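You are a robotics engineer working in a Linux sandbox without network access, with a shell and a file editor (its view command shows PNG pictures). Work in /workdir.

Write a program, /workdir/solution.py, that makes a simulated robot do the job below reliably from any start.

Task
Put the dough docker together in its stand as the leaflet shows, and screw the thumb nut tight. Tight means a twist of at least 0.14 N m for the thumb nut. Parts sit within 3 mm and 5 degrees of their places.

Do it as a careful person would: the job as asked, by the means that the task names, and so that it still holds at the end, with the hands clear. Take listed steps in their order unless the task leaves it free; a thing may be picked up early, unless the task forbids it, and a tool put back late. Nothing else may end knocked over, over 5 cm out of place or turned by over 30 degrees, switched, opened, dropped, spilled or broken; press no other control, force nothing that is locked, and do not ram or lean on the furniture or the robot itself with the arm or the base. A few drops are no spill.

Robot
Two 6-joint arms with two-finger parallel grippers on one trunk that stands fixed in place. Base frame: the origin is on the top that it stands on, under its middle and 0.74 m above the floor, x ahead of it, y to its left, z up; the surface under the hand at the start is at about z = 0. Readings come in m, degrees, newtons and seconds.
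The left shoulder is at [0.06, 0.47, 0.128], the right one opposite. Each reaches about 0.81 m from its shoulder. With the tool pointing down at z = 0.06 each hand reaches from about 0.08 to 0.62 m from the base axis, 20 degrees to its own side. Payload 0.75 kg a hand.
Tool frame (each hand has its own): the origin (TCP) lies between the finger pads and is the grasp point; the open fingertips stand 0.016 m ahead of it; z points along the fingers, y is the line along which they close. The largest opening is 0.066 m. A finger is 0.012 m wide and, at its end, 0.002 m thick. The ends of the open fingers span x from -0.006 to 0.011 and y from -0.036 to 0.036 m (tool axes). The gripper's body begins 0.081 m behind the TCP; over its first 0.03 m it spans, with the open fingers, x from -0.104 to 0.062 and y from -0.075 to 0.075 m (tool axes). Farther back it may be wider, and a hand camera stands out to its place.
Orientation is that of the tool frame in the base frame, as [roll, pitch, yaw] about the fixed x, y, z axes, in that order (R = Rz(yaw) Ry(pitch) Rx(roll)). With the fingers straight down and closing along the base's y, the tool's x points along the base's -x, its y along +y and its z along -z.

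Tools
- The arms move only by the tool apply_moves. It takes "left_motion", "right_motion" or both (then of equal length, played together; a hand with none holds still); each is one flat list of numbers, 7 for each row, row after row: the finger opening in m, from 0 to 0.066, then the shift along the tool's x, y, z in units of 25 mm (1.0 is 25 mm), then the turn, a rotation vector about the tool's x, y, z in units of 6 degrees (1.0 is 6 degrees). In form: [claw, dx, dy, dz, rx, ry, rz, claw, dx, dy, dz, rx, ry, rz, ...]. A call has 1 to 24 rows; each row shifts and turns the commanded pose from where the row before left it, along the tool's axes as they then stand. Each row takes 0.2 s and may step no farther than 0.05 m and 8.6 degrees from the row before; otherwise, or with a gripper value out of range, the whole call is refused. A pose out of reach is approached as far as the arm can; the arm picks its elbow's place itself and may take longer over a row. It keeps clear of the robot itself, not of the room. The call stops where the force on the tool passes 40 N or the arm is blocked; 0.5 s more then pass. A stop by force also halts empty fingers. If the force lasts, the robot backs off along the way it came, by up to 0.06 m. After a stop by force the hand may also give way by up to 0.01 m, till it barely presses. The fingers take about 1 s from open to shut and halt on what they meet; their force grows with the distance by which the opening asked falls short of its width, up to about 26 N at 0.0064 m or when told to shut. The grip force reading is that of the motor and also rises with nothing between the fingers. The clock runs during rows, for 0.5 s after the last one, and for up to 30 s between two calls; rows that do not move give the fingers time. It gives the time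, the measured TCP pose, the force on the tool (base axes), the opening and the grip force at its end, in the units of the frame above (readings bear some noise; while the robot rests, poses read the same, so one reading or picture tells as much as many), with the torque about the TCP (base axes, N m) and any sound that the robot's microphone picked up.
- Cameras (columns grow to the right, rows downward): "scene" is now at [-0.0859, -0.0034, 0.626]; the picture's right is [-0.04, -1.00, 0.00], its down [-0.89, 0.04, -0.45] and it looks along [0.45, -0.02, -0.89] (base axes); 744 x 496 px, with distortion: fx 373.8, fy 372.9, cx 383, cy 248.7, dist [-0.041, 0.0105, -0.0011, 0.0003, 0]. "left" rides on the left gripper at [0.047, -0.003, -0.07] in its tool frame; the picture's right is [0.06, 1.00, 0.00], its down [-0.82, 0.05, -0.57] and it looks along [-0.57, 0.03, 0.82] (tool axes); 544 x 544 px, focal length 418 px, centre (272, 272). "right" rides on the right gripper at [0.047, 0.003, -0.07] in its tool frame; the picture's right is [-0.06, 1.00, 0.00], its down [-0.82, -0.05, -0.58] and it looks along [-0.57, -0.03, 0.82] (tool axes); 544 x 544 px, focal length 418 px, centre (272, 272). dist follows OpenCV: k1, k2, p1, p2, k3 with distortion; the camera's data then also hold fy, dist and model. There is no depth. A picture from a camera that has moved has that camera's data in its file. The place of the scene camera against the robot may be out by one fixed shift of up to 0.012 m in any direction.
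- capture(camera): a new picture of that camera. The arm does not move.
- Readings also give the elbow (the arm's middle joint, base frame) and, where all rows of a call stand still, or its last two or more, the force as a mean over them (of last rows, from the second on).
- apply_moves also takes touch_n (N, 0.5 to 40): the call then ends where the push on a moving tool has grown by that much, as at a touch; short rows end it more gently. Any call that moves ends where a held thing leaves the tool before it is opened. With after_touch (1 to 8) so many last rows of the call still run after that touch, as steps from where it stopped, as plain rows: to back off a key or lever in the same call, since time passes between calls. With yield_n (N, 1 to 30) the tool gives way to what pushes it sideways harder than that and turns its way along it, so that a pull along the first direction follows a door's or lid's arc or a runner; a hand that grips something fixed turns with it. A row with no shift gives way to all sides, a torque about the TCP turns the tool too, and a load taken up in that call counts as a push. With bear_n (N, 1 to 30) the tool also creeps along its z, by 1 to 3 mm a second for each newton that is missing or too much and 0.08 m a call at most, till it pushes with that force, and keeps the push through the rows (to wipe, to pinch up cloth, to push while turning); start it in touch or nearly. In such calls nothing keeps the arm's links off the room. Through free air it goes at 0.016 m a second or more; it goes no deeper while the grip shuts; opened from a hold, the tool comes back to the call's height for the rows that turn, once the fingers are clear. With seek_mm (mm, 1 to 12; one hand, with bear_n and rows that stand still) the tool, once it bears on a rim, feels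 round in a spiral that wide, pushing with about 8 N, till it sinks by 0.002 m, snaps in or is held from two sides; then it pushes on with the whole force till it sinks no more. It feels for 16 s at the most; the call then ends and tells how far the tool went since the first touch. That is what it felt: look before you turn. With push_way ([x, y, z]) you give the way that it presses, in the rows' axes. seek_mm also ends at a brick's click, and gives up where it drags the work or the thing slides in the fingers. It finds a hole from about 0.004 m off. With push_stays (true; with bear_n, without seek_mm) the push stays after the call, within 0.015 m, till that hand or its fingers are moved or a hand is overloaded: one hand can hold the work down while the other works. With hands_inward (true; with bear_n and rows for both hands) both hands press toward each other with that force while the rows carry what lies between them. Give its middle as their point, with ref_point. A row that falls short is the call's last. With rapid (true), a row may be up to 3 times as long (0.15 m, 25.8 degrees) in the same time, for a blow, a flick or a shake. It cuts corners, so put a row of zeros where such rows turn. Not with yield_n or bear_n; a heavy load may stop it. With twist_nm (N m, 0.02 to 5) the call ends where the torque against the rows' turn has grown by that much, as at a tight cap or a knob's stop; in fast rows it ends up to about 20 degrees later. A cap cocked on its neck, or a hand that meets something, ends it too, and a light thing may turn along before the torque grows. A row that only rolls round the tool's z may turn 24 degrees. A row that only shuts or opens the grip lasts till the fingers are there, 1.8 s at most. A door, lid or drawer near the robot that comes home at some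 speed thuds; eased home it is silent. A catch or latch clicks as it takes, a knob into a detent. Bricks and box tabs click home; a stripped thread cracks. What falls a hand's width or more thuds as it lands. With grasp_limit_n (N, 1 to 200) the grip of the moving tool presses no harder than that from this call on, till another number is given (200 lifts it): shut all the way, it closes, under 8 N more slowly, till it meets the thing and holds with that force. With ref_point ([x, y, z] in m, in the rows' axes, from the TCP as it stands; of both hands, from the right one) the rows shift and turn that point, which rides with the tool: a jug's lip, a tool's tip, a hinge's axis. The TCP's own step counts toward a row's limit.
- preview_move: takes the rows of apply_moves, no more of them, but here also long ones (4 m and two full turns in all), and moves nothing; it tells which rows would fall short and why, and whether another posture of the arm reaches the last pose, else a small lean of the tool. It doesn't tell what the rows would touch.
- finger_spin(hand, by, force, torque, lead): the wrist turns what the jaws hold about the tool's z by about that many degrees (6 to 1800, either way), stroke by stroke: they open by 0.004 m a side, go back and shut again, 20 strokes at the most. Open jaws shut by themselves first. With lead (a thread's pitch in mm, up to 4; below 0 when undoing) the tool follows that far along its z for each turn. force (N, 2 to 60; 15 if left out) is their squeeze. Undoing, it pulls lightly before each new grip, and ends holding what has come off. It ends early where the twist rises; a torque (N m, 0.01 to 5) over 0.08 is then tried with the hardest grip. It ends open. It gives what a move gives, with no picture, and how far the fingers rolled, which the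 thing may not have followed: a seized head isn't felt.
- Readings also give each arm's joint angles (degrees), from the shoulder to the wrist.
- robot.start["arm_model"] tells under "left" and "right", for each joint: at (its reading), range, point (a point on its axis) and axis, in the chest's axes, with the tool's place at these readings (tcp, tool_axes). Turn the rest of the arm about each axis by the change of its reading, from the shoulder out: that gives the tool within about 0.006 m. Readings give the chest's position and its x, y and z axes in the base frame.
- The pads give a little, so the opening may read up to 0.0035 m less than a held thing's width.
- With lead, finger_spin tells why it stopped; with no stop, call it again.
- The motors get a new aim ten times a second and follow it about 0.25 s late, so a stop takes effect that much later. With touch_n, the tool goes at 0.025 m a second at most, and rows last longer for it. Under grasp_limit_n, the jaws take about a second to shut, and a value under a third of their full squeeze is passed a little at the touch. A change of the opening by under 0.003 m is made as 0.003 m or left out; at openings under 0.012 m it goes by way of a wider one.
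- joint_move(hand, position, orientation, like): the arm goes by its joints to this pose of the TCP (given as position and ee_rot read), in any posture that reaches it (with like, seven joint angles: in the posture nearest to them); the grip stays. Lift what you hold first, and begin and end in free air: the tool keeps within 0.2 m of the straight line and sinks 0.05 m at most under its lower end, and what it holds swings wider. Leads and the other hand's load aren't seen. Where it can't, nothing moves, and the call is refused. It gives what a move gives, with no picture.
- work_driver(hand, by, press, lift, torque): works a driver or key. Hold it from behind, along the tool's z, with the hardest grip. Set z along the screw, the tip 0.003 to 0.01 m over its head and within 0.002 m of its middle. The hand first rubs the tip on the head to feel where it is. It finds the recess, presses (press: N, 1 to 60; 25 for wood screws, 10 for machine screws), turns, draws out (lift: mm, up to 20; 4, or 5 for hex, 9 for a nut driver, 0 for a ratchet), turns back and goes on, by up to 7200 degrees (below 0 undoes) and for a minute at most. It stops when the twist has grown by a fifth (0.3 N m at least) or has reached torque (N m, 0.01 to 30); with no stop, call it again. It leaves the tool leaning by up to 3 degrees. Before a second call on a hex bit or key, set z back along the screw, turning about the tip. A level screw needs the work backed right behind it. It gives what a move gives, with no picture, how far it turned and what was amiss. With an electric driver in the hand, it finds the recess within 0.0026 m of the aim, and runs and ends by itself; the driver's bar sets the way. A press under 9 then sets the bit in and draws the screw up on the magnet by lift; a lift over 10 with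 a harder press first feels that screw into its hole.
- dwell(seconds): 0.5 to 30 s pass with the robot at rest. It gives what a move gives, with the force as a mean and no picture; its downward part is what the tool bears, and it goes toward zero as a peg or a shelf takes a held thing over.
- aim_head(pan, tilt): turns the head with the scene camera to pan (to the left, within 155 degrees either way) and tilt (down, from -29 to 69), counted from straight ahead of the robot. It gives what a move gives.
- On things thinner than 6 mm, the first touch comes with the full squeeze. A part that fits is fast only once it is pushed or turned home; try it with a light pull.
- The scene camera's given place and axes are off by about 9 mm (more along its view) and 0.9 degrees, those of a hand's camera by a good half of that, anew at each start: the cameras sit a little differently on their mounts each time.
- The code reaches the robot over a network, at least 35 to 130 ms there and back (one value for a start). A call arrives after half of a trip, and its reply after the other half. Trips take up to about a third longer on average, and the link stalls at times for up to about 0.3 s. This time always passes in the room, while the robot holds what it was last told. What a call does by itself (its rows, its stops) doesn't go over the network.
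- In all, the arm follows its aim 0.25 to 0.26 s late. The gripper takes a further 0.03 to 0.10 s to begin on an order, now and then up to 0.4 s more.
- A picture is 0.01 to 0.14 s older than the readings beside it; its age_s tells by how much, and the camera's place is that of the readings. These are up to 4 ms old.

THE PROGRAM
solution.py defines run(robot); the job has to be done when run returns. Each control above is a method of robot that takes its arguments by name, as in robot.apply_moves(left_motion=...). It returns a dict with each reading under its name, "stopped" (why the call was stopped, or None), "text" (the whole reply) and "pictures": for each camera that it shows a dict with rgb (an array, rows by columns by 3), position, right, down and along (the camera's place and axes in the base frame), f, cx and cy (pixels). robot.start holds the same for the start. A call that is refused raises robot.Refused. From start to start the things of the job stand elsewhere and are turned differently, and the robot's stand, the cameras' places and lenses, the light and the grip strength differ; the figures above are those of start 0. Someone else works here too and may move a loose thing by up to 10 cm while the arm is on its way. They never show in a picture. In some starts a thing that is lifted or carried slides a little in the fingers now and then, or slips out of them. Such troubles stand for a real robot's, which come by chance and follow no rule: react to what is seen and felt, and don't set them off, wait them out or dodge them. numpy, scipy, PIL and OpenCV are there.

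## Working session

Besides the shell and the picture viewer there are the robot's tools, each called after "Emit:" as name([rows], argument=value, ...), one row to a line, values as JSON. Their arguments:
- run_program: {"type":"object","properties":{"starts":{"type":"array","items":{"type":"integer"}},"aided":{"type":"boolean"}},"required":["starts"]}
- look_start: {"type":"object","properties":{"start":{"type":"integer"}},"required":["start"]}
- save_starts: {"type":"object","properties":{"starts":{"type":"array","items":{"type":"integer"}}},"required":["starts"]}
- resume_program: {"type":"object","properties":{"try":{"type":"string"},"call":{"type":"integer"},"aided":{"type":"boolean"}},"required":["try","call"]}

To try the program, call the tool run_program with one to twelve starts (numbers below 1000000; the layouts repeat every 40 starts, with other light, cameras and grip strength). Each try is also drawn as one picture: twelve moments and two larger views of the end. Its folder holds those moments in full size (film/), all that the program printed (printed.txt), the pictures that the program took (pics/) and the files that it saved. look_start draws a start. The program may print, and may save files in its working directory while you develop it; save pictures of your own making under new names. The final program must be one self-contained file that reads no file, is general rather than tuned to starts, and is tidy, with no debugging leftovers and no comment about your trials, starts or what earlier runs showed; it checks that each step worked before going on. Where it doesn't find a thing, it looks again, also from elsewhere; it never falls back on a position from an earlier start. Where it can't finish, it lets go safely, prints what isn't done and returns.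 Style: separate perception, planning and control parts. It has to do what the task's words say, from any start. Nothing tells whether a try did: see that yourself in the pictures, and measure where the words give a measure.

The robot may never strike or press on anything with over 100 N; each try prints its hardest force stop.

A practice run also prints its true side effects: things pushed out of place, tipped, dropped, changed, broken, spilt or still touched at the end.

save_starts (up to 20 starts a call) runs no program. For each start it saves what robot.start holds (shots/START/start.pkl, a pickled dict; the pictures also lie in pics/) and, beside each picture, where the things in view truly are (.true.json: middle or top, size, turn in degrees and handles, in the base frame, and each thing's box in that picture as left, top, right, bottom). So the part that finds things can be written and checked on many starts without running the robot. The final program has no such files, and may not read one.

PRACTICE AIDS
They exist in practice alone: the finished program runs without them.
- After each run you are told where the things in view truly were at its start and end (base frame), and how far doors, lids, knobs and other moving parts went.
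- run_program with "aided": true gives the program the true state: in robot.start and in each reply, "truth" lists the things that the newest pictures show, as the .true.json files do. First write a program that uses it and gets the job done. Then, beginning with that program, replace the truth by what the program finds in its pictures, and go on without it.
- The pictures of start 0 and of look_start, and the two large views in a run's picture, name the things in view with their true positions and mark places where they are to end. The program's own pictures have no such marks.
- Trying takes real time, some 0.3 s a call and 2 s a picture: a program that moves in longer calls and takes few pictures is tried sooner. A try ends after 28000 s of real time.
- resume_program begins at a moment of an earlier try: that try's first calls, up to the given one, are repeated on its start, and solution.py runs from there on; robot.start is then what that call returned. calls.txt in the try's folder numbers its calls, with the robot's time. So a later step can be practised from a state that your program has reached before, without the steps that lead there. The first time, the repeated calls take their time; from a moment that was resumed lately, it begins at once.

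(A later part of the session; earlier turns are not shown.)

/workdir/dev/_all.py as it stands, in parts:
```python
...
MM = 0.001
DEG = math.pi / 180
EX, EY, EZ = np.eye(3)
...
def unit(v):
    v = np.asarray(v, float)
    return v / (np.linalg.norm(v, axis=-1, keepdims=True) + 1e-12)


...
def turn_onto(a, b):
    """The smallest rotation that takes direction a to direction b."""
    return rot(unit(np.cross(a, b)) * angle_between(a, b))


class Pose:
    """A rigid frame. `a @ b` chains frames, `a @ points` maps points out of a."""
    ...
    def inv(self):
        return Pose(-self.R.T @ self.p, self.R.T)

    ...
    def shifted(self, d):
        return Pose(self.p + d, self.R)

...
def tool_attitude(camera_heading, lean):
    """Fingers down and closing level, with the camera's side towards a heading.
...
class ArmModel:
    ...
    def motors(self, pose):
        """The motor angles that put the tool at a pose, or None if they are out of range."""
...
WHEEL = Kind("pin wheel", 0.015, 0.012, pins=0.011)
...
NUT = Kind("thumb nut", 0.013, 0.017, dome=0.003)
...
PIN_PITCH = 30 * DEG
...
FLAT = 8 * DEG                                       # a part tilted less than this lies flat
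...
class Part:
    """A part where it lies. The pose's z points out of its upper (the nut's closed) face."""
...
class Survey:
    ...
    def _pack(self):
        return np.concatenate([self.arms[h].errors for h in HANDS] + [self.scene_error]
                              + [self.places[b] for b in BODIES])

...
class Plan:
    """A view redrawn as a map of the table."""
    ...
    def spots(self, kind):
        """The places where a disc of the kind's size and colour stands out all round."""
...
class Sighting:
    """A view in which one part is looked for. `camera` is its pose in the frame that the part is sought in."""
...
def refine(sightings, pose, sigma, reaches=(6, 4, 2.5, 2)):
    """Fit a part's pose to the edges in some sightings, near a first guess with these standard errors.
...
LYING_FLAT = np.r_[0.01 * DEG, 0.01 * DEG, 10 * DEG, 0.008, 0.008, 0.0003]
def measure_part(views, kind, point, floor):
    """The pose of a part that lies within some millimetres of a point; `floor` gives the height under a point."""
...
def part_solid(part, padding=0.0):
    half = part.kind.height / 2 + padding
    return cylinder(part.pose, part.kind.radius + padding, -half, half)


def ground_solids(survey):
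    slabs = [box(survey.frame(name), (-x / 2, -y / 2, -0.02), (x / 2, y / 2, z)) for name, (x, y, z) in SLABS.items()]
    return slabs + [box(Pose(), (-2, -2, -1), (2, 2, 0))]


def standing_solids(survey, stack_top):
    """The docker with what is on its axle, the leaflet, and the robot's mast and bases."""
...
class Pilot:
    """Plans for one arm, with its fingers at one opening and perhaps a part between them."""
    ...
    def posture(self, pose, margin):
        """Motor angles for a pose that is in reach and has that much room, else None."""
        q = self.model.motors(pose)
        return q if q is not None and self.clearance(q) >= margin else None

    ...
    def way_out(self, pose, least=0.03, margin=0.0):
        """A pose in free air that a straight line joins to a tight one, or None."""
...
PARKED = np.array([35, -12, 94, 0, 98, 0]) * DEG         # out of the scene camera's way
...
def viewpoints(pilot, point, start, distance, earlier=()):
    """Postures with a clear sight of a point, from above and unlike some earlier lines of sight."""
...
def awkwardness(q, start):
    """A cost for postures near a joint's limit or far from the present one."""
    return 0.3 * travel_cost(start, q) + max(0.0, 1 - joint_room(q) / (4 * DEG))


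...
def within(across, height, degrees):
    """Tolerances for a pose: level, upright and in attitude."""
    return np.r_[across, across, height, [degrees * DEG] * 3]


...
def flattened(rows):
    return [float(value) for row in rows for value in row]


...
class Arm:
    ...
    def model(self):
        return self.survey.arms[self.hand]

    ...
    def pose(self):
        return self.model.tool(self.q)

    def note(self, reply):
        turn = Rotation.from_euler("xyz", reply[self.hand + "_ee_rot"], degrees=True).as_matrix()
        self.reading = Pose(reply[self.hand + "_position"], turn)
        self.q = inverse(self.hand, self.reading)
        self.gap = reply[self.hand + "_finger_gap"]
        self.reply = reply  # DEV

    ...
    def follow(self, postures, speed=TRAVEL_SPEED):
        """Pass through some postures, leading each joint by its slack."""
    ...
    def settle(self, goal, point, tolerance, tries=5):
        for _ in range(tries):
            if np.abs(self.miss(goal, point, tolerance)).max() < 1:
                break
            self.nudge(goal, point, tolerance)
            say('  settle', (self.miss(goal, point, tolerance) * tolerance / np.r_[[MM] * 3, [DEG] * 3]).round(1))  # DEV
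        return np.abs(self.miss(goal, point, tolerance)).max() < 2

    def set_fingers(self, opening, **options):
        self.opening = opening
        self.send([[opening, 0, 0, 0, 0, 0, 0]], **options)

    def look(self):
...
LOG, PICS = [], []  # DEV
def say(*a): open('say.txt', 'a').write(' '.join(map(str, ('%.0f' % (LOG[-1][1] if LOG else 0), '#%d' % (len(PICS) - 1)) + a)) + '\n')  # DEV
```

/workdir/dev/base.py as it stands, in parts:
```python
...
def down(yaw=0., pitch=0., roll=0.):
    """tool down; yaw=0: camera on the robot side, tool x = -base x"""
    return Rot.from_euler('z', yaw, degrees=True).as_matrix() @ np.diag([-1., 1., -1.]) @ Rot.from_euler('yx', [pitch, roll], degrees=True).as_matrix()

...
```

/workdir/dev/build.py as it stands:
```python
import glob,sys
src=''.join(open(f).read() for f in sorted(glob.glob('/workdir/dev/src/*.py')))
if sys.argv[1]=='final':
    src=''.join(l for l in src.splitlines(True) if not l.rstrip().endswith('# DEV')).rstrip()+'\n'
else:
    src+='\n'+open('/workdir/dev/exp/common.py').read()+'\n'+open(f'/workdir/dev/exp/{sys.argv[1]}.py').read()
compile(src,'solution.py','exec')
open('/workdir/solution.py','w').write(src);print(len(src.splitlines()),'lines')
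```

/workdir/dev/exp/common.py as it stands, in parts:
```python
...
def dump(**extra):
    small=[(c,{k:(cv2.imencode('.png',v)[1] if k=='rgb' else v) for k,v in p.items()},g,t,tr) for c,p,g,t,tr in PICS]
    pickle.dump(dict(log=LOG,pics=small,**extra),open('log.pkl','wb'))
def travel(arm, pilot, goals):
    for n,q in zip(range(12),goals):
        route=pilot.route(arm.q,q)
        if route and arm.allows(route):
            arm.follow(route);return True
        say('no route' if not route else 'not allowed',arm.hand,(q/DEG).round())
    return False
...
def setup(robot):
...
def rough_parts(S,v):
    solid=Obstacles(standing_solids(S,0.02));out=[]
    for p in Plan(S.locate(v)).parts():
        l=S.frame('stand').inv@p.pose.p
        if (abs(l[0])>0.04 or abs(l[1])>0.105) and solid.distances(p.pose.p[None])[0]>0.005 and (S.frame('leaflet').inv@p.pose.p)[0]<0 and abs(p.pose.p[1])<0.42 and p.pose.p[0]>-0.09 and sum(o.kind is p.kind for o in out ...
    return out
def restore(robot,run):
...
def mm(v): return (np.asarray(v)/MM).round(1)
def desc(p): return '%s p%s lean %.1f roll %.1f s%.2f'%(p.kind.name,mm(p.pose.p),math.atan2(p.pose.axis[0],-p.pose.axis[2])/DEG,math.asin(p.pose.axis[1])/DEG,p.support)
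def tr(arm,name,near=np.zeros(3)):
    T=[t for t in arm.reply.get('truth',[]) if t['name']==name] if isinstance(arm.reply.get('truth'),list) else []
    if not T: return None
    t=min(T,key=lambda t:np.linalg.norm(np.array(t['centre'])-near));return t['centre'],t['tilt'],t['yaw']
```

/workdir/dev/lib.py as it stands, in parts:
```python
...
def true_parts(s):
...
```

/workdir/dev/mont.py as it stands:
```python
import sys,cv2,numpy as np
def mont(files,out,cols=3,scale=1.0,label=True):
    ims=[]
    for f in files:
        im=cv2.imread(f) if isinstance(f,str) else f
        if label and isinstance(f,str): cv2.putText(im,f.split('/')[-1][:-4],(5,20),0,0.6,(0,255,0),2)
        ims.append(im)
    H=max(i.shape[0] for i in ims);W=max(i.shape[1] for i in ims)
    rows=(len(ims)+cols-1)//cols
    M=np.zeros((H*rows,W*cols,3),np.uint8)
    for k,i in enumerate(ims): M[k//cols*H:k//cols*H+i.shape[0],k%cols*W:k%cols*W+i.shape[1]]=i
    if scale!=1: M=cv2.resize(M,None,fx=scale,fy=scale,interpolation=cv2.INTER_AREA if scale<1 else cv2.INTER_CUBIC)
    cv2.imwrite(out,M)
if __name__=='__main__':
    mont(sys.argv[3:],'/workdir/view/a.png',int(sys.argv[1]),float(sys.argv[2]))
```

```bash
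cd /workdir; awk '$2>663 && $2<669' runs/015_start9/calls.txt; cd dev; cat > exp/e3.py <<'E'
def run(robot):
    try:
        S,A=restore(robot,'012_start9');arm=A['left'];p0=arm.pose.p
        def roll(deg,step,still=0,**kw):
            n=int(math.ceil(abs(deg)/step));rows=[[arm.opening,0,0,0,0,0,deg/n/6]]*n+[[arm.opening,0,0,0,0,0,0]]*still
            r=robot.apply_moves(left_motion=flattened(rows),**kw);arm.note(r)
            return r
        def st(tag,r): say(tag,r['time_s'],(r['stopped'] or '')[:90],'q6 %.2f'%(arm.q[5]/DEG),'d',mm(arm.pose.p-p0),'gap',mm(arm.gap),'Tz',r['left_ft_torque'][2],tr(arm,'thumb nut'),tr(arm,'docker stand')[2])
        arm.look();arm.set_fingers(0.0,grasp_limit_n=200);st('shut',arm.reply)
        for k in range(6):
            r=roll(48,2,twist_nm=0.12);st('slow',r)
            if r['stopped']: break
        for k in range(14):
            r=roll(1,1,3);st('step',r)
            if k==0: print(r['text'])
            if abs(r['left_ft_torque'][2])>0.45 or r['stopped']: break
        arm.set_fingers(0.036);st('open',arm.reply);arm.look()
    except Exception: traceback.print_exc()
    dump(cal=S._pack())
E
python3 build.py e3
```

```text
594 664.2 s apply_moves
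595 665.3 s dwell
596 665.4 s capture
597 666.2 s apply_moves
598 667.8 s apply_moves
1305 lines
```

Emit:
resume_program(try="015_start9", call=596, aided=true)

```text
start 9: the program ran to its end; ended at 718 s after 26 calls; force stops 0; side effects: none; picture: runs/016_start9/film.png
truly, at the start (base frame, m): end bush middle [0.088, -0.174, 0.013], turned 57.0 degrees; pin wheel middle [0.033, 0.237, 0.014], turned -39.0 degrees; spacer ring middle [0.287, -0.238, 0.013], turned 76.0 degrees; pin wheel middle [0.137, 0.294, 0.014], turned 156.0 degrees; spacer ring middle [0.179, -0.302, 0.013], turned -7.0 degrees; pin wheel middle [0.169, 0.208, 0.014], turned 83.0 degrees; spacer ring middle [0.189, -0.16, 0.013], turned 29.0 degrees; pin wheel middle [0.212, 0.287, 0.014], turned -90.0 degrees; spacer ring middle [0.132, -0.248, 0.013], turned -75.0 degrees; pin wheel middle [0.255, 0.193, 0.014], turned -90.0 degrees; end bush middle [0.085, -0.286, 0.013], turned -151.0 degrees; thumb nut middle [0.232, -0.27, 0.017], turned -74.0 degrees; docker handle middle [0.217, -0.024, 0.084], turned -90.0 degrees; dough docker leaflet middle [0.432, -0.01, 0.133], turned -95.0 degrees; docker stand middle [0.217, -0.01, 0.045], turned -90.0 degrees; blue wheel board middle [0.167, 0.24, 0.004], turned -90.0 degrees
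truly, at the end (base frame, m): end bush middle [0.217, 0.06, 0.03], turned -30.0 degrees; pin wheel middle [0.217, 0.061, 0.118], turned -27.0 degrees; pin wheel middle [0.217, 0.06, 0.096], turned -72.0 degrees; pin wheel middle [0.217, 0.06, 0.075], turned -164.0 degrees; spacer ring middle [0.101, -0.194, 0.013], turned 14.0 degrees; pin wheel middle [0.217, 0.06, 0.063], turned 16.0 degrees; pin wheel middle [0.217, 0.06, 0.041], turned 78.0 degrees; end bush middle [0.217, 0.06, 0.129], turned 88.0 degrees; thumb nut middle [0.217, 0.06, 0.154], turned 142.0 degrees; docker handle middle [0.217, -0.024, 0.084], turned -90.0 degrees; docker stand middle [0.217, -0.01, 0.045], turned -90.0 degrees; dough docker leaflet middle [0.432, -0.01, 0.133], turned -95.0 degrees; blue wheel board middle [0.167, 0.24, 0.004], turned -90.0 degrees; yellow parts board middle [0.157, -0.232, 0.004], turned -84.0 degrees; napkin middle [0.362, -0.521, 0.016], its own corners [[0.403, -0.553, 0.001], [0.351, -0.612, 0.016], [0.258, -0.491, 0.001], [0.46, -0.395, 0.001]], 34% lying open
time_s: 697.6
left_position: [0.2202, 0.066, 0.1685]
left_ee_rot: [-179.4, -0.2, 34.9]
left_contact_force: [0.0, 2.1, 0.1]
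left_mean force: [-0.35, 1.62, -0.07]
left_ft_torque: [-0.06, 0.01, 0.09]
left_finger_gap: 0.0251
left_finger_force: 33.1
left_joint angles: [68.4, 15.7, 0.0, 80.5, -0.1, 84.4, -76.7]
left_elbow: [0.111, 0.3411, 0.4009]
right_position: [0.2963, -0.3045, 0.2755]
right_ee_rot: [-179.9, -0.2, -145.0]
right_contact_force: [0.1, -0.7, 0.2]
right_mean force: [0.28, 0.21, 0.05]
right_ft_torque: [-0.02, -0.01, 0.0]
right_finger_gap: 0.0418
right_finger_force: 0.0
right_joint angles: [35.0, -12.7, 0.0, 94.8, -0.1, 98.2, 0.0]
right_elbow: [0.0543, -0.475, 0.4342]
left joints allow a turn about the tool's z of: [90.0, -250.0]
chest position: [0.0, -0.0001, 0.1281]
chest axes: [[1.0, 0.0, 0.0], [0.0, 1.0, 0.0], [0.0, 0.0, 1.0]]
head pan, tilt: [-1.7, 63.4]
```

```bash
cd /workdir; cut -c6-230 runs/016_start9/say.txt
```

```text
shut 667.6  q6 140.19 d [-0.  -0.1  0. ] gap 25.1 Tz -0.03 ([0.217, 0.06, 0.154], 0, 7.0) -90.0
slow 675.0  q6 92.47 d [-0.5  0.2 -0.1] gap 25.1 Tz 0.03 ([0.217, 0.059, 0.154], 0, -41.0) -90.0
slow 680.4  q6 44.62 d [-0.2  0.7  0.4] gap 25.1 Tz 0.06 ([0.218, 0.059, 0.155], 0, -88.0) -90.0
slow 685.9  q6 -3.21 d [-0.8  0.9  0.6] gap 25.1 Tz 0.07 ([0.216, 0.058, 0.155], 1, -136.0) -90.0
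slow 691.3  q6 -51.10 d [-1.   0.8  0.6] gap 25.1 Tz 0.08 ([0.215, 0.059, 0.155], 1, 176.0) -90.0
slow 696.2 stopped in row 14 (left hand): the torque grew by the amount asked; the commanded pose is  q6 -76.61 d [-0.6  0.7  0.3] gap 25.1 Tz -0.04 ([0.215, 0.059, 0.155], 1, 150.0) -90.0
step 697.6  q6 -76.70 d [-0.7  0.7  0.3] gap 25.1 Tz 0.09 ([0.215, 0.059, 0.154], 1, 150.0) -90.0
step 699.0  q6 -77.11 d [-0.6  0.7  0.3] gap 25.1 Tz 0.2 ([0.215, 0.059, 0.154], 1, 150.0) -90.0
step 700.4  q6 -78.01 d [-0.5  0.7  0.3] gap 25.1 Tz 0.22 ([0.215, 0.059, 0.154], 1, 149.0) -90.0
step 701.8  q6 -78.90 d [-0.6  0.8  0.2] gap 25.1 Tz 0.25 ([0.215, 0.059, 0.154], 1, 148.0) -90.0
step 703.2  q6 -79.81 d [-0.5  0.8  0.2] gap 25.1 Tz 0.25 ([0.215, 0.059, 0.154], 1, 147.0) -90.0
step 704.6  q6 -81.03 d [-0.2  0.6 -0. ] gap 25.1 Tz 0.28 ([0.216, 0.059, 0.154], 1, 146.0) -90.0
step 706.0  q6 -81.62 d [-0.2  0.6 -0. ] gap 25.1 Tz 0.29 ([0.216, 0.059, 0.154], 1, 146.0) -90.0
step 707.4  q6 -82.96 d [ 0.1  0.7 -0.3] gap 25.1 Tz 0.28 ([0.216, 0.059, 0.154], 1, 145.0) -90.0
step 708.8  q6 -83.66 d [ 0.2  0.7 -0.4] gap 25.1 Tz 0.27 ([0.216, 0.059, 0.154], 1, 144.0) -90.0
step 710.1  q6 -84.96 d [ 0.2  0.7 -0.4] gap 25.1 Tz 0.26 ([0.216, 0.059, 0.154], 1, 143.0) -90.0
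step 711.5  q6 -86.35 d [ 0.4  1.1 -0.8] gap 25.1 Tz 0.28 ([0.216, 0.059, 0.154], 1, 142.0) -90.0
step 712.9  q6 -87.14 d [ 0.4  1.1 -0.9] gap 25.3 Tz 0.25 ([0.216, 0.059, 0.154], 1, 142.0) -90.0
step 714.3  q6 -88.14 d [ 0.2  1.6 -0.8] gap 25.1 Tz 0.23 ([0.216, 0.06, 0.154], 1, 142.0) -90.0
step 715.7  q6 -89.04 d [ 0.3  1.5 -0.8] gap 25.1 Tz 0.22 ([0.216, 0.06, 0.154], 1, 142.0) -90.0
open 716.7  q6 -90.22 d [ 0.4  1.  -0.8] gap 36.1 Tz 0.0 ([0.217, 0.06, 0.154], 0, 142.0) -90.0
```

```bash
cd /workdir
cd dev; cat > exp/e4.py <<'E'
def run(robot):
    R=[]
    try:
        S,A,V=setup(robot);parts=rough_parts(S,V[-1]);arm=A['left'];rng=np.random.default_rng(int(abs(arm.q[1])*1e6))
        wheels=[p for p in parts if p.kind is WHEEL];kind=WHEEL
        VAR=[dict(lean=30,phase=0.5,x=3.5,force=200),dict(lean=30,phase=0.5,x=3.5,force=7),dict(lean=15,phase=0.5,x=3.5,force=7),dict(lean=15,phase=0.5,x=3.5,force=200),
             dict(lean=30,phase=0,x=2,force=7),dict(lean=30,phase=0,x=2,force=200),dict(lean=15,phase=0,x=3,force=14),dict(lean=0,phase=0.5,x=3.5,force=14)]
        order=list(rng.permutation(8))+list(rng.permutation(8))
        for n,vi in enumerate(order):
            var=VAR[vi]
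            for p in list(wheels[n%len(wheels):]+wheels[:n%len(wheels)]):
                solids=ground_solids(S)+standing_solids(S,0.02)+[part_solid(o,0.003) for o in parts if o is not p]
                P=Pilot(arm.model,solids,0.066);arm.opening=0.066
                if not hasattr(p,'v'):
                    travel(arm,P,viewpoints(P,p.pose.p,arm.q,0.15));p.v=arm.look()
                    c=max(Plan(p.v).spots(kind),key=lambda o:o.support-5*np.linalg.norm(o.pose.p-p.pose.p))
                    m=measure_part([p.v],kind,c.pose.p,S.floor);p.pose=m.pose
                    if m.tilt>FLAT or m.support<0.5: wheels.remove(p);continue
                pinch=np.array([var['x']*MM,0,0.013]);opts=[]
                for k in range(12):
                    att=p.pose.R@tool_attitude((k+var['phase'])*PIN_PITCH,var['lean']*DEG);tool=Pose(p.pose.p-att@pinch,att);q=arm.model.motors(tool)
                    if q is None: continue
                    low=(tool@P.balls[:12,:3])[:,2].min();tool=tool.shifted(EZ*(p.pose.p[2]-0.006+0.0006-low))
                    if P.posture(tool,0.0003) is None: continue
                    free=P.way_out(tool)
                    if free: opts.append((awkwardness(q,arm.q),k,tool,free))
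                if opts: break
            else: continue
            _,_,tool,free=min(opts)
            if not travel(arm,Pilot(arm.model,solids+[part_solid(p)],0.066),[arm.model.motors(free)]): continue
            v2=arm.look();new=refine([Sighting(v2,kind)],p.pose,LYING_FLAT,(10,6,4,2.5,2))
            if new.support<0.45: say('lost',new.support);wheels.remove(p);continue
            goal=new.pose@p.pose.inv@tool;p.pose=new.pose
            arm.follow([arm.model.motors(goal.shifted(0.004*unit(free.p-tool.p)))],0.06)
            arm.settle(goal,pinch,within(0.001,0.0006,1.5),6);miss=mm(arm.pose@pinch-goal@pinch)
            exp=Part(kind,arm.pose.inv@new.pose);down=arm.pose;arm.set_fingers(0.0,grasp_limit_n=var['force']);g0=arm.gap
            up=arm.pose.shifted(0.045*EZ);q=arm.model.motors(up)
            if q is None: q=arm.model.motors(free)
            rec=dict(vi=vi,miss=miss,g0=g0,exp=exp.pose);R.append(rec);HELD=np.r_[[6*DEG]*3,[0.003]*3]
            arm.follow([q],0.08);v=arm.look();exp.pose.p[1]=0
            h1=refine([Sighting(v,kind,v.mount)],exp.pose,HELD,(10,6,4,2.5,2));rec.update(h1=h1.pose,s1=h1.support,g1=arm.gap,i1=len(PICS)-1,t1=tr(arm,kind.name,arm.pose.p))
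            if arm.gap>0.02:
                P=Pilot(arm.model,solids,arm.gap,h1);travel(arm,P,[PARKED]);travel(arm,P,[q]);v=arm.look()
                h2=refine([Sighting(v,kind,v.mount)],h1.pose,HELD,(10,6,4,2.5,2));rec.update(h2=h2.pose,s2=h2.support,g2=arm.gap)
                say('VAR',var,'miss',miss,'gap',mm([g0,rec['g1'],arm.gap]),'|',desc(exp),'|',desc(h1),'|',desc(h2))
            else: say('VAR',var,'miss',miss,'gap',mm([g0,arm.gap]),'FLIP');h2=None;wheels.remove(p)
            arm.follow([arm.model.motors(down.shifted((0.004 if h2 else 0.025)*EZ))],0.05);arm.set_fingers(0.066,grasp_limit_n=200)
            if h2: w=arm.pose@h2.pose;p.pose=Pose(np.r_[w.p[:2],p.pose.p[2]],turn_onto(w.axis,EZ)@w.R)
            arm.follow([q],0.08)
    except Exception: traceback.print_exc()
    dump(cal=S._pack(),R=[{k:((v.p,v.R) if isinstance(v,Pose) else v) for k,v in r.items()} for r in R])
E
python3 build.py e4; python3 - <<'E'
from lib import *
for s in range(40):
    P=[p for p in true_parts(s) if p.kind is WHEEL];print(s,sum(p.tilt<0.05 and p.pose.p[0]>0.1 for p in P),end='; ')
E
```

```text
1337 lines
0 2; 1 3; 2 3; 3 3; 4 2; 5 5; 6 2; 7 1; 8 3; 9 4; 10 2; 11 2; 12 3; 13 3; 14 2; 15 2; 16 3; 17 3; 18 2; 19 2; 20 4; 21 3; 22 4; 23 2; 24 4; 25 2; 26 2; 27 3; 28 3; 29 3; 30 3; 31 1; 32 3; 33 4; 34 3; 35 3; 36 3; 37 3; 38 3; 39 4; 
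```

Emit:
run_program(starts=[1,5,9,20,22,24,33,39], aided=true)

```text
start 1: the program ran to its end; ended at 413 s after 376 calls; force stops 0; side effects: none; picture: runs/017_start1/film.png
truly, at the start (base frame, m): end bush middle [0.096, -0.175, 0.013], turned 79.0 degrees; pin wheel middle [0.002, 0.264, 0.014], turned 75.0 degrees; spacer ring middle [0.186, -0.296, 0.013], turned 94.0 degrees; pin wheel middle [0.083, 0.272, 0.014], turned -21.0 degrees; spacer ring middle [0.051, -0.302, 0.013], turned 172.0 degrees; pin wheel middle [0.117, 0.193, 0.014], turned -90.0 degrees; spacer ring middle [0.051, -0.183, 0.013], turned 143.0 degrees; pin wheel middle [0.162, 0.287, 0.014], turned -90.0 degrees; spacer ring middle [0.05, -0.225, 0.013], turned 66.0 degrees; pin wheel middle [0.201, 0.205, 0.014], turned 83.0 degrees; end bush middle [-0.01, -0.265, 0.013], turned -68.0 degrees; thumb nut middle [0.145, -0.283, 0.017], turned 0.0 degrees; dough docker leaflet middle [0.388, -0.065, 0.133], turned -94.0 degrees; docker handle middle [0.167, -0.024, 0.084], turned -90.0 degrees; docker stand middle [0.167, -0.01, 0.045], turned -90.0 degrees; blue wheel board middle [0.117, 0.24, 0.004], turned -90.0 degrees
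truly, at the end (base frame, m): end bush middle [0.096, -0.175, 0.013], turned 79.0 degrees; pin wheel middle [0.001, 0.263, 0.014], turned 75.0 degrees; spacer ring middle [0.186, -0.296, 0.013], turned 94.0 degrees; pin wheel middle [0.082, 0.273, 0.014], turned -22.0 degrees; spacer ring middle [0.051, -0.302, 0.013], turned 172.0 degrees; pin wheel middle [0.117, 0.193, 0.014], turned -90.0 degrees; spacer ring middle [0.051, -0.183, 0.013], turned 143.0 degrees; pin wheel middle [0.173, 0.271, 0.014], turned -62.0 degrees; spacer ring middle [0.05, -0.225, 0.013], turned 66.0 degrees; pin wheel middle [0.199, 0.202, 0.014], turned 83.0 degrees; end bush middle [-0.01, -0.265, 0.013], turned -68.0 degrees; thumb nut middle [0.145, -0.283, 0.017], turned 0.0 degrees; blue wheel board middle [0.116, 0.24, 0.004], turned -90.0 degrees; dough docker leaflet middle [0.388, -0.065, 0.133], turned -94.0 degrees; docker handle middle [0.167, -0.024, 0.084], turned -90.0 degrees; docker stand middle [0.167, -0.01, 0.045], turned -90.0 degrees
Traceback (most recent call last):
  File "solution.py", line 1329, in run
    P=Pilot(arm.model,solids,arm.gap,h1);travel(arm,P,[PARKED]);travel(arm,P,[q]);v=arm.look()
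                                         ~~~~~~^^^^^^^^^^^^^^^^
  File "solution.py", line 1245, in travel
    arm.follow(route);return True
    ~~~~~~~~~~^^^^^^^
  File "solution.py", line 1185, in follow
    self.send(rows)
    ~~~~~~~~~^^^^^^
  File "solution.py", line 1161, in send
    raise Setback(f"the {self.hand} arm was stopped: {reply['stopped'] or 'out of reach'}")
<run_path>.Setback: the left arm was stopped: stopped in row 3 (left hand): the held thing left the tool; the commanded pose is now the measured one

start 5: the program ran to its end; ended at 292 s after 285 calls; force stops 0; side effects: none; picture: runs/017_start5/film.png
truly, at the start (base frame, m): end bush middle [0.199, -0.317, 0.013], turned 115.0 degrees; pin wheel middle [0.101, 0.099, 0.014], turned 78.0 degrees; spacer ring middle [0.273, -0.205, 0.01], turned 96.0 degrees; pin wheel middle [0.122, 0.237, 0.014], turned -90.0 degrees; spacer ring middle [0.07, -0.216, 0.013], turned -97.0 degrees; pin wheel middle [0.187, 0.143, 0.014], turned -94.0 degrees; spacer ring middle [0.126, -0.261, 0.013], turned -36.0 degrees; pin wheel middle [0.212, 0.237, 0.014], turned -90.0 degrees; spacer ring middle [0.11, -0.214, 0.013], turned -112.0 degrees; pin wheel middle [0.255, 0.143, 0.014], turned -90.0 degrees; end bush middle [0.048, -0.278, 0.013], turned 47.0 degrees; thumb nut middle [0.301, -0.292, 0.013], turned 118.0 degrees; docker handle middle [0.217, -0.075, 0.084], turned -90.0 degrees; dough docker leaflet middle [0.441, -0.035, 0.133], turned -93.0 degrees; yellow parts board middle [0.157, -0.285, 0.004], turned -90.0 degrees; docker stand middle [0.217, -0.06, 0.045], turned -90.0 degrees
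truly, at the end (base frame, m): end bush middle [0.199, -0.317, 0.013], turned 115.0 degrees; pin wheel middle [0.099, 0.097, 0.014], turned 77.0 degrees; spacer ring middle [0.273, -0.205, 0.01], turned 96.0 degrees; pin wheel middle [0.117, 0.233, 0.014], turned -84.0 degrees; spacer ring middle [0.07, -0.216, 0.013], turned -97.0 degrees; pin wheel middle [0.188, 0.143, 0.014], turned -94.0 degrees; spacer ring middle [0.126, -0.261, 0.013], turned -36.0 degrees; pin wheel middle [0.235, 0.26, 0.014], turned 9.0 degrees; spacer ring middle [0.11, -0.214, 0.013], turned -112.0 degrees; pin wheel middle [0.257, 0.141, 0.014], turned -89.0 degrees; end bush middle [0.048, -0.278, 0.013], turned 47.0 degrees; thumb nut middle [0.301, -0.292, 0.013], turned 118.0 degrees; blue wheel board middle [0.167, 0.19, 0.004], turned -90.0 degrees; docker handle middle [0.217, -0.075, 0.084], turned -90.0 degrees; yellow parts board middle [0.157, -0.285, 0.004], turned -90.0 degrees; docker stand middle [0.217, -0.06, 0.045], turned -90.0 degrees
Traceback (most recent call last):
  File "solution.py", line 1333, in run
    arm.follow([arm.model.motors(down.shifted((0.004 if h2 else 0.025)*EZ))],0.05);arm.set_fingers(0.066,grasp_limit_n=200)
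    ~~~~~~~~~~^^^^^^^^^^^^^^^^^^^^^^^^^^^^^^^^^^^^^^^^^^^^^^^^^^^^^^^^^^^^^^^^^^^^
  File "solution.py", line 1185, in follow
    self.send(rows)
    ~~~~~~~~~^^^^^^
  File "solution.py", line 1161, in send
    raise Setback(f"the {self.hand} arm was stopped: {reply['stopped'] or 'out of reach'}")
<run_path>.Setback: the left arm was stopped: stopped in row 1 (left hand): the held thing left the tool; the commanded pose is now the measured one

start 9: the program ran to its end; ended at 213 s after 197 calls; force stops 0; side effects: none; picture: runs/017_start9/film.png
truly, at the start (base frame, m): end bush middle [0.088, -0.174, 0.013], turned 57.0 degrees; pin wheel middle [0.033, 0.237, 0.014], turned -39.0 degrees; spacer ring middle [0.287, -0.238, 0.013], turned 76.0 degrees; pin wheel middle [0.137, 0.294, 0.014], turned 156.0 degrees; spacer ring middle [0.179, -0.302, 0.013], turned -7.0 degrees; pin wheel middle [0.169, 0.208, 0.014], turned 83.0 degrees; spacer ring middle [0.189, -0.16, 0.013], turned 29.0 degrees; pin wheel middle [0.212, 0.287, 0.014], turned -90.0 degrees; spacer ring middle [0.132, -0.248, 0.013], turned -75.0 degrees; pin wheel middle [0.255, 0.193, 0.014], turned -90.0 degrees; end bush middle [0.085, -0.286, 0.013], turned -151.0 degrees; thumb nut middle [0.232, -0.27, 0.017], turned -74.0 degrees; docker handle middle [0.217, -0.024, 0.084], turned -90.0 degrees; dough docker leaflet middle [0.432, -0.01, 0.133], turned -95.0 degrees; docker stand middle [0.217, -0.01, 0.045], turned -90.0 degrees; blue wheel board middle [0.167, 0.24, 0.004], turned -90.0 degrees
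truly, at the end (base frame, m): end bush middle [0.088, -0.174, 0.013], turned 57.0 degrees; pin wheel middle [0.033, 0.237, 0.014], turned -39.0 degrees; spacer ring middle [0.287, -0.238, 0.013], turned 76.0 degrees; pin wheel middle [0.137, 0.294, 0.014], turned 156.0 degrees; spacer ring middle [0.179, -0.302, 0.013], turned -7.0 degrees; pin wheel middle [0.186, 0.212, 0.014], turned 78.0 degrees; spacer ring middle [0.189, -0.16, 0.013], turned 29.0 degrees; pin wheel middle [0.212, 0.288, 0.014], turned -90.0 degrees; spacer ring middle [0.132, -0.248, 0.013], turned -75.0 degrees; pin wheel middle [0.255, 0.194, 0.014], turned -90.0 degrees; end bush middle [0.085, -0.286, 0.013], turned -151.0 degrees; thumb nut middle [0.232, -0.27, 0.017], turned -74.0 degrees; blue wheel board middle [0.167, 0.24, 0.004], turned -90.0 degrees; docker stand middle [0.217, -0.01, 0.045], turned -90.0 degrees; docker handle middle [0.217, -0.024, 0.084], turned -90.0 degrees; yellow parts board middle [0.157, -0.232, 0.004], turned -84.0 degrees
Traceback (most recent call last):
  File "solution.py", line 1329, in run
    P=Pilot(arm.model,solids,arm.gap,h1);travel(arm,P,[PARKED]);travel(arm,P,[q]);v=arm.look()
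                                                                ~~~~~~^^^^^^^^^^^
  File "solution.py", line 1245, in travel
    arm.follow(route);return True
    ~~~~~~~~~~^^^^^^^
  File "solution.py", line 1185, in follow
    self.send(rows)
    ~~~~~~~~~^^^^^^
  File "solution.py", line 1161, in send
    raise Setback(f"the {self.hand} arm was stopped: {reply['stopped'] or 'out of reach'}")
<run_path>.Setback: the left arm was stopped: stopped in row 9 (left hand): the held thing left the tool; the commanded pose is now the measured one

start 20: the program ran to its end; ended at 347 s after 343 calls; force stops 0; side effects: none; picture: runs/017_start20/film.png
truly, at the start (base frame, m): end bush middle [0.059, -0.272, 0.013], turned 157.0 degrees; pin wheel middle [0.09, 0.132, 0.014], turned -74.0 degrees; spacer ring middle [0.286, -0.316, 0.013], turned 0.0 degrees; pin wheel middle [0.122, 0.237, 0.014], turned -90.0 degrees; spacer ring middle [0.203, -0.209, 0.01], turned 106.0 degrees; pin wheel middle [0.167, 0.143, 0.014], turned -90.0 degrees; spacer ring middle [0.288, -0.245, 0.013], turned -154.0 degrees; pin wheel middle [0.212, 0.237, 0.014], turned -90.0 degrees; spacer ring middle [0.019, -0.321, 0.013], turned -33.0 degrees; pin wheel middle [0.255, 0.143, 0.014], turned -90.0 degrees; end bush middle [0.189, -0.333, 0.013], turned -34.0 degrees; thumb nut middle [0.24, -0.275, 0.017], turned 152.0 degrees; docker handle middle [0.217, -0.075, 0.084], turned -90.0 degrees; dough docker leaflet middle [0.435, -0.103, 0.133], turned -85.0 degrees; docker stand middle [0.217, -0.06, 0.045], turned -90.0 degrees; blue wheel board middle [0.167, 0.19, 0.004], turned -90.0 degrees
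truly, at the end (base frame, m): end bush middle [0.059, -0.272, 0.013], turned 157.0 degrees; pin wheel middle [0.094, 0.125, 0.014], turned -74.0 degrees; spacer ring middle [0.286, -0.316, 0.013], turned 0.0 degrees; pin wheel middle [0.315, 0.302, 0.006], turned -94.0 degrees; spacer ring middle [0.203, -0.209, 0.01], turned 106.0 degrees; pin wheel middle [0.167, 0.135, 0.014], turned -90.0 degrees; spacer ring middle [0.288, -0.245, 0.013], turned -154.0 degrees; pin wheel middle [0.268, 0.222, 0.014], turned -81.0 degrees; spacer ring middle [0.019, -0.321, 0.013], turned -33.0 degrees; pin wheel middle [0.256, 0.141, 0.014], turned -87.0 degrees; end bush middle [0.189, -0.333, 0.013], turned -34.0 degrees; thumb nut middle [0.24, -0.275, 0.017], turned 152.0 degrees; dough docker leaflet middle [0.435, -0.103, 0.133], turned -85.0 degrees; yellow parts board middle [0.155, -0.285, 0.004], turned -98.0 degrees; docker handle middle [0.217, -0.075, 0.084], turned -90.0 degrees; blue wheel board middle [0.168, 0.18, 0.004], turned -91.0 degrees
Traceback (most recent call last):
  File "solution.py", line 1329, in run
    P=Pilot(arm.model,solids,arm.gap,h1);travel(arm,P,[PARKED]);travel(arm,P,[q]);v=arm.look()
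                                         ~~~~~~^^^^^^^^^^^^^^^^
  File "solution.py", line 1245, in travel
    arm.follow(route);return True
    ~~~~~~~~~~^^^^^^^
  File "solution.py", line 1185, in follow
    self.send(rows)
    ~~~~~~~~~^^^^^^
  File "solution.py", line 1161, in send
    raise Setback(f"the {self.hand} arm was stopped: {reply['stopped'] or 'out of reach'}")
<run_path>.Setback: the left arm was stopped: stopped in row 9 (left hand): the held thing left the tool; the commanded pose is now the measured one

start 22: the program ran to its end; ended at 132 s after 111 calls; force stops 0; side effects: docker wheel1 is still touched; picture: runs/017_start22/film.png
truly, at the start (base frame, m): end bush middle [0.017, -0.279, 0.011], turned 69.0 degrees; pin wheel middle [0.137, 0.104, 0.014], turned 124.0 degrees; spacer ring middle [0.202, -0.217, 0.013], turned 175.0 degrees; pin wheel middle [0.023, 0.229, 0.011], turned -119.0 degrees; spacer ring middle [0.237, -0.361, 0.013], turned -18.0 degrees; pin wheel middle [0.207, 0.238, 0.014], turned -152.0 degrees; spacer ring middle [0.226, -0.252, 0.013], turned -3.0 degrees; pin wheel middle [0.11, 0.214, 0.014], turned -9.0 degrees; spacer ring middle [0.131, -0.232, 0.013], turned 179.0 degrees; pin wheel middle [0.229, 0.154, 0.014], turned 104.0 degrees; end bush middle [0.284, -0.211, 0.011], turned 146.0 degrees; thumb nut middle [0.29, -0.374, 0.013], turned 72.0 degrees; napkin middle [0.362, -0.571, 0.016], its own corners [[0.403, -0.603, 0.001], [0.351, -0.662, 0.016], [0.258, -0.541, 0.001], [0.46, -0.445, 0.001]], 34% lying open; yellow parts board middle [0.157, -0.29, 0.004], turned -90.0 degrees; dough docker leaflet middle [0.445, -0.059, 0.133], turned -96.0 degrees; docker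 handle middle [0.217, -0.074, 0.084], turned -90.0 degrees
truly, at the end (base frame, m): end bush middle [0.017, -0.279, 0.011], turned 69.0 degrees; pin wheel middle [0.14, 0.101, 0.041], turned -174.0 degrees; spacer ring middle [0.202, -0.217, 0.013], turned 175.0 degrees; pin wheel middle [0.022, 0.234, 0.011], turned -109.0 degrees; spacer ring middle [0.237, -0.361, 0.013], turned -18.0 degrees; pin wheel middle [0.208, 0.245, 0.014], turned -153.0 degrees; spacer ring middle [0.226, -0.252, 0.013], turned -3.0 degrees; pin wheel middle [0.11, 0.222, 0.014], turned -10.0 degrees; spacer ring middle [0.131, -0.232, 0.013], turned 179.0 degrees; pin wheel middle [0.229, 0.161, 0.014], turned 103.0 degrees; end bush middle [0.284, -0.211, 0.011], turned 146.0 degrees; thumb nut middle [0.29, -0.374, 0.013], turned 72.0 degrees; blue wheel board middle [0.167, 0.199, 0.004], turned -91.0 degrees; docker stand middle [0.217, -0.06, 0.045], turned -90.0 degrees; docker handle middle [0.217, -0.074, 0.084], turned -90.0 degrees; yellow parts board middle [0.157, -0.29, 0.004], turned -90.0 degrees
Traceback (most recent call last):
  File "solution.py", line 1326, in run
    arm.follow([q],0.08);v=arm.look();exp.pose.p[1]=0
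    ~~~~~~~~~~^^^^^^^^^^
  File "solution.py", line 1185, in follow
    self.send(rows)
    ~~~~~~~~~^^^^^^
  File "solution.py", line 1161, in send
    raise Setback(f"the {self.hand} arm was stopped: {reply['stopped'] or 'out of reach'}")
<run_path>.Setback: the left arm was stopped: stopped in row 3 (left hand): the held thing left the tool; the commanded pose is now the measured one

start 24: the program ran to its end; ended at 237 s after 214 calls; force stops 0; side effects: none; picture: runs/017_start24/film.png
truly, at the start (base frame, m): end bush middle [0.122, -0.208, 0.013], turned 0.0 degrees; pin wheel middle [0.079, 0.143, 0.014], turned -90.0 degrees; spacer ring middle [0.267, -0.353, 0.013], turned -114.0 degrees; pin wheel middle [0.105, 0.254, 0.014], turned -112.0 degrees; spacer ring middle [0.219, -0.228, 0.013], turned 170.0 degrees; pin wheel middle [0.167, 0.143, 0.014], turned -90.0 degrees; spacer ring middle [0.057, -0.27, 0.013], turned 156.0 degrees; pin wheel middle [0.212, 0.237, 0.014], turned -90.0 degrees; spacer ring middle [0.062, -0.229, 0.013], turned 104.0 degrees; pin wheel middle [0.243, 0.108, 0.014], turned 152.0 degrees; end bush middle [0.272, -0.229, 0.013], turned -99.0 degrees; thumb nut middle [0.119, -0.364, 0.013], turned 90.0 degrees; dough docker leaflet middle [0.435, 0.005, 0.133], turned -91.0 degrees; docker handle middle [0.217, -0.074, 0.084], turned -90.0 degrees; docker stand middle [0.217, -0.06, 0.045], turned -90.0 degrees; yellow parts board middle [0.173, -0.282, 0.004], turned -91.0 degrees
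truly, at the end (base frame, m): end bush middle [0.122, -0.208, 0.013], turned 0.0 degrees; pin wheel middle [0.082, 0.143, 0.014], turned -90.0 degrees; spacer ring middle [0.267, -0.353, 0.013], turned -114.0 degrees; pin wheel middle [0.105, 0.253, 0.014], turned -112.0 degrees; spacer ring middle [0.219, -0.228, 0.013], turned 170.0 degrees; pin wheel middle [0.165, 0.144, 0.014], turned -90.0 degrees; spacer ring middle [0.057, -0.27, 0.013], turned 156.0 degrees; pin wheel middle [0.347, 0.355, 0.006], turned -86.0 degrees; spacer ring middle [0.062, -0.229, 0.013], turned 104.0 degrees; pin wheel middle [0.242, 0.11, 0.014], turned 152.0 degrees; end bush middle [0.272, -0.229, 0.013], turned -99.0 degrees; thumb nut middle [0.119, -0.364, 0.013], turned 90.0 degrees; yellow parts board middle [0.173, -0.282, 0.004], turned -91.0 degrees; blue wheel board middle [0.168, 0.189, 0.004], turned -90.0 degrees; docker handle middle [0.217, -0.074, 0.084], turned -90.0 degrees; docker stand middle [0.217, -0.06, 0.045], turned -90.0 degrees
Traceback (most recent call last):
  File "solution.py", line 1329, in run
    P=Pilot(arm.model,solids,arm.gap,h1);travel(arm,P,[PARKED]);travel(arm,P,[q]);v=arm.look()
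                                         ~~~~~~^^^^^^^^^^^^^^^^
  File "solution.py", line 1245, in travel
    arm.follow(route);return True
    ~~~~~~~~~~^^^^^^^
  File "solution.py", line 1185, in follow
    self.send(rows)
    ~~~~~~~~~^^^^^^
  File "solution.py", line 1161, in send
    raise Setback(f"the {self.hand} arm was stopped: {reply['stopped'] or 'out of reach'}")
<run_path>.Setback: the left arm was stopped: stopped in row 15 (left hand): the held thing left the tool; the commanded pose is now the measured one

start 33: the program ran to its end; ended at 395 s after 361 calls; force stops 0; side effects: none; picture: runs/017_start33/film.png
truly, at the start (base frame, m): end bush middle [0.065, -0.211, 0.011], turned 65.0 degrees; pin wheel middle [0.079, 0.143, 0.014], turned -90.0 degrees; spacer ring middle [0.204, -0.371, 0.01], turned 162.0 degrees; pin wheel middle [0.101, 0.254, 0.014], turned 80.0 degrees; spacer ring middle [0.112, -0.296, 0.013], turned 125.0 degrees; pin wheel middle [0.147, 0.102, 0.014], turned 7.0 degrees; spacer ring middle [0.288, -0.219, 0.013], turned -103.0 degrees; pin wheel middle [0.212, 0.237, 0.014], turned -90.0 degrees; spacer ring middle [0.267, -0.371, 0.01], turned -29.0 degrees; pin wheel middle [0.255, 0.143, 0.014], turned -90.0 degrees; end bush middle [0.194, -0.248, 0.013], turned -142.0 degrees; thumb nut middle [0.06, -0.277, 0.017], turned 101.0 degrees; dough docker leaflet middle [0.438, -0.003, 0.133], turned -87.0 degrees; docker handle middle [0.217, -0.075, 0.084], turned -90.0 degrees; blue wheel board middle [0.167, 0.19, 0.004], turned -90.0 degrees; docker stand middle [0.217, -0.06, 0.045], turned -90.0 degrees
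truly, at the end (base frame, m): end bush middle [0.065, -0.211, 0.011], turned 65.0 degrees; pin wheel middle [0.156, 0.223, 0.014], turned -88.0 degrees; spacer ring middle [0.204, -0.371, 0.01], turned 162.0 degrees; pin wheel middle [0.104, 0.265, 0.014], turned 84.0 degrees; spacer ring middle [0.112, -0.296, 0.013], turned 125.0 degrees; pin wheel middle [0.154, 0.126, 0.014], turned 5.0 degrees; spacer ring middle [0.288, -0.219, 0.013], turned -103.0 degrees; pin wheel middle [0.226, 0.247, 0.014], turned -92.0 degrees; spacer ring middle [0.267, -0.371, 0.01], turned -29.0 degrees; pin wheel middle [0.266, 0.155, 0.014], turned -90.0 degrees; end bush middle [0.194, -0.248, 0.013], turned -142.0 degrees; thumb nut middle [0.06, -0.277, 0.017], turned 101.0 degrees; blue wheel board middle [0.178, 0.206, 0.004], turned -92.0 degrees; yellow parts board middle [0.157, -0.29, 0.004], turned -90.0 degrees; docker handle middle [0.217, -0.075, 0.084], turned -90.0 degrees; docker stand middle [0.217, -0.06, 0.045], turned -90.0 degrees
Traceback (most recent call last):
  File "solution.py", line 1320, in run
    arm.follow([arm.model.motors(goal.shifted(0.004*unit(free.p-tool.p)))],0.06)
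    ~~~~~~~~~~^^^^^^^^^^^^^^^^^^^^^^^^^^^^^^^^^^^^^^^^^^^^^^^^^^^^^^^^^^^^^^^^^^
  File "solution.py", line 1181, in follow
    path, commands = self.commands(postures, speed)
                     ~~~~~~~~~~~~~^^^^^^^^^^^^^^^^^
  File "solution.py", line 1165, in commands
    path = subdivided(self.hand, self.q, postures, 0.2 * speed, 7.5 * DEG)
  File "solution.py", line 1095, in subdivided
    poses = [forward(hand, a + share * (b - a)) for share in np.linspace(0, 1, 7)]
                                        ~~^~~
TypeError: unsupported operand type(s) for -: 'NoneType' and 'float'

start 39: the program ran to its end; ended at 165 s after 154 calls; force stops 0; side effects: none; picture: runs/017_start39/film.png
truly, at the start (base frame, m): end bush middle [0.039, -0.26, 0.013], turned 146.0 degrees; pin wheel middle [0.023, 0.177, 0.011], turned -90.0 degrees; spacer ring middle [0.212, -0.22, 0.013], turned -9.0 degrees; pin wheel middle [0.104, 0.209, 0.014], turned -94.0 degrees; spacer ring middle [0.289, -0.342, 0.01], turned 151.0 degrees; pin wheel middle [0.122, 0.122, 0.014], turned 69.0 degrees; spacer ring middle [0.295, -0.273, 0.01], turned 119.0 degrees; pin wheel middle [0.21, 0.241, 0.014], turned -86.0 degrees; spacer ring middle [0.128, -0.212, 0.013], turned -82.0 degrees; pin wheel middle [0.26, 0.121, 0.014], turned -17.0 degrees; end bush middle [0.072, -0.323, 0.013], turned 54.0 degrees; thumb nut middle [0.162, -0.334, 0.017], turned 107.0 degrees; dough docker leaflet middle [0.446, -0.081, 0.133], turned -92.0 degrees; docker handle middle [0.217, -0.075, 0.084], turned -90.0 degrees; yellow parts board middle [0.153, -0.285, 0.004], turned -95.0 degrees; docker stand middle [0.217, -0.06, 0.045], turned -90.0 degrees
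truly, at the end (base frame, m): end bush middle [0.039, -0.26, 0.013], turned 146.0 degrees; pin wheel middle [0.023, 0.178, 0.01], turned -87.0 degrees; spacer ring middle [0.212, -0.22, 0.013], turned -9.0 degrees; pin wheel middle [0.106, 0.209, 0.014], turned -94.0 degrees; spacer ring middle [0.289, -0.342, 0.01], turned 151.0 degrees; pin wheel middle [0.27, 0.163, 0.014], turned 40.0 degrees; spacer ring middle [0.295, -0.273, 0.01], turned 119.0 degrees; pin wheel middle [0.211, 0.244, 0.014], turned -87.0 degrees; spacer ring middle [0.128, -0.212, 0.013], turned -82.0 degrees; pin wheel middle [0.261, 0.121, 0.014], turned -18.0 degrees; end bush middle [0.072, -0.323, 0.013], turned 54.0 degrees; thumb nut middle [0.162, -0.334, 0.017], turned 107.0 degrees; blue wheel board middle [0.169, 0.193, 0.004], turned -87.0 degrees; docker handle middle [0.217, -0.075, 0.084], turned -90.0 degrees; docker stand middle [0.217, -0.06, 0.045], turned -90.0 degrees; yellow parts board middle [0.153, -0.285, 0.004], turned -95.0 degrees
Traceback (most recent call last):
  File "solution.py", line 1329, in run
    P=Pilot(arm.model,solids,arm.gap,h1);travel(arm,P,[PARKED]);travel(arm,P,[q]);v=arm.look()
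                                                                ~~~~~~^^^^^^^^^^^
  File "solution.py", line 1245, in travel
    arm.follow(route);return True
    ~~~~~~~~~~^^^^^^^
  File "solution.py", line 1185, in follow
    self.send(rows)
    ~~~~~~~~~^^^^^^
  File "solution.py", line 1161, in send
    raise Setback(f"the {self.hand} arm was stopped: {reply['stopped'] or 'out of reach'}")
<run_path>.Setback: the left arm was stopped: stopped in row 7 (left hand): the held thing left the tool; the commanded pose is now the measured one
```

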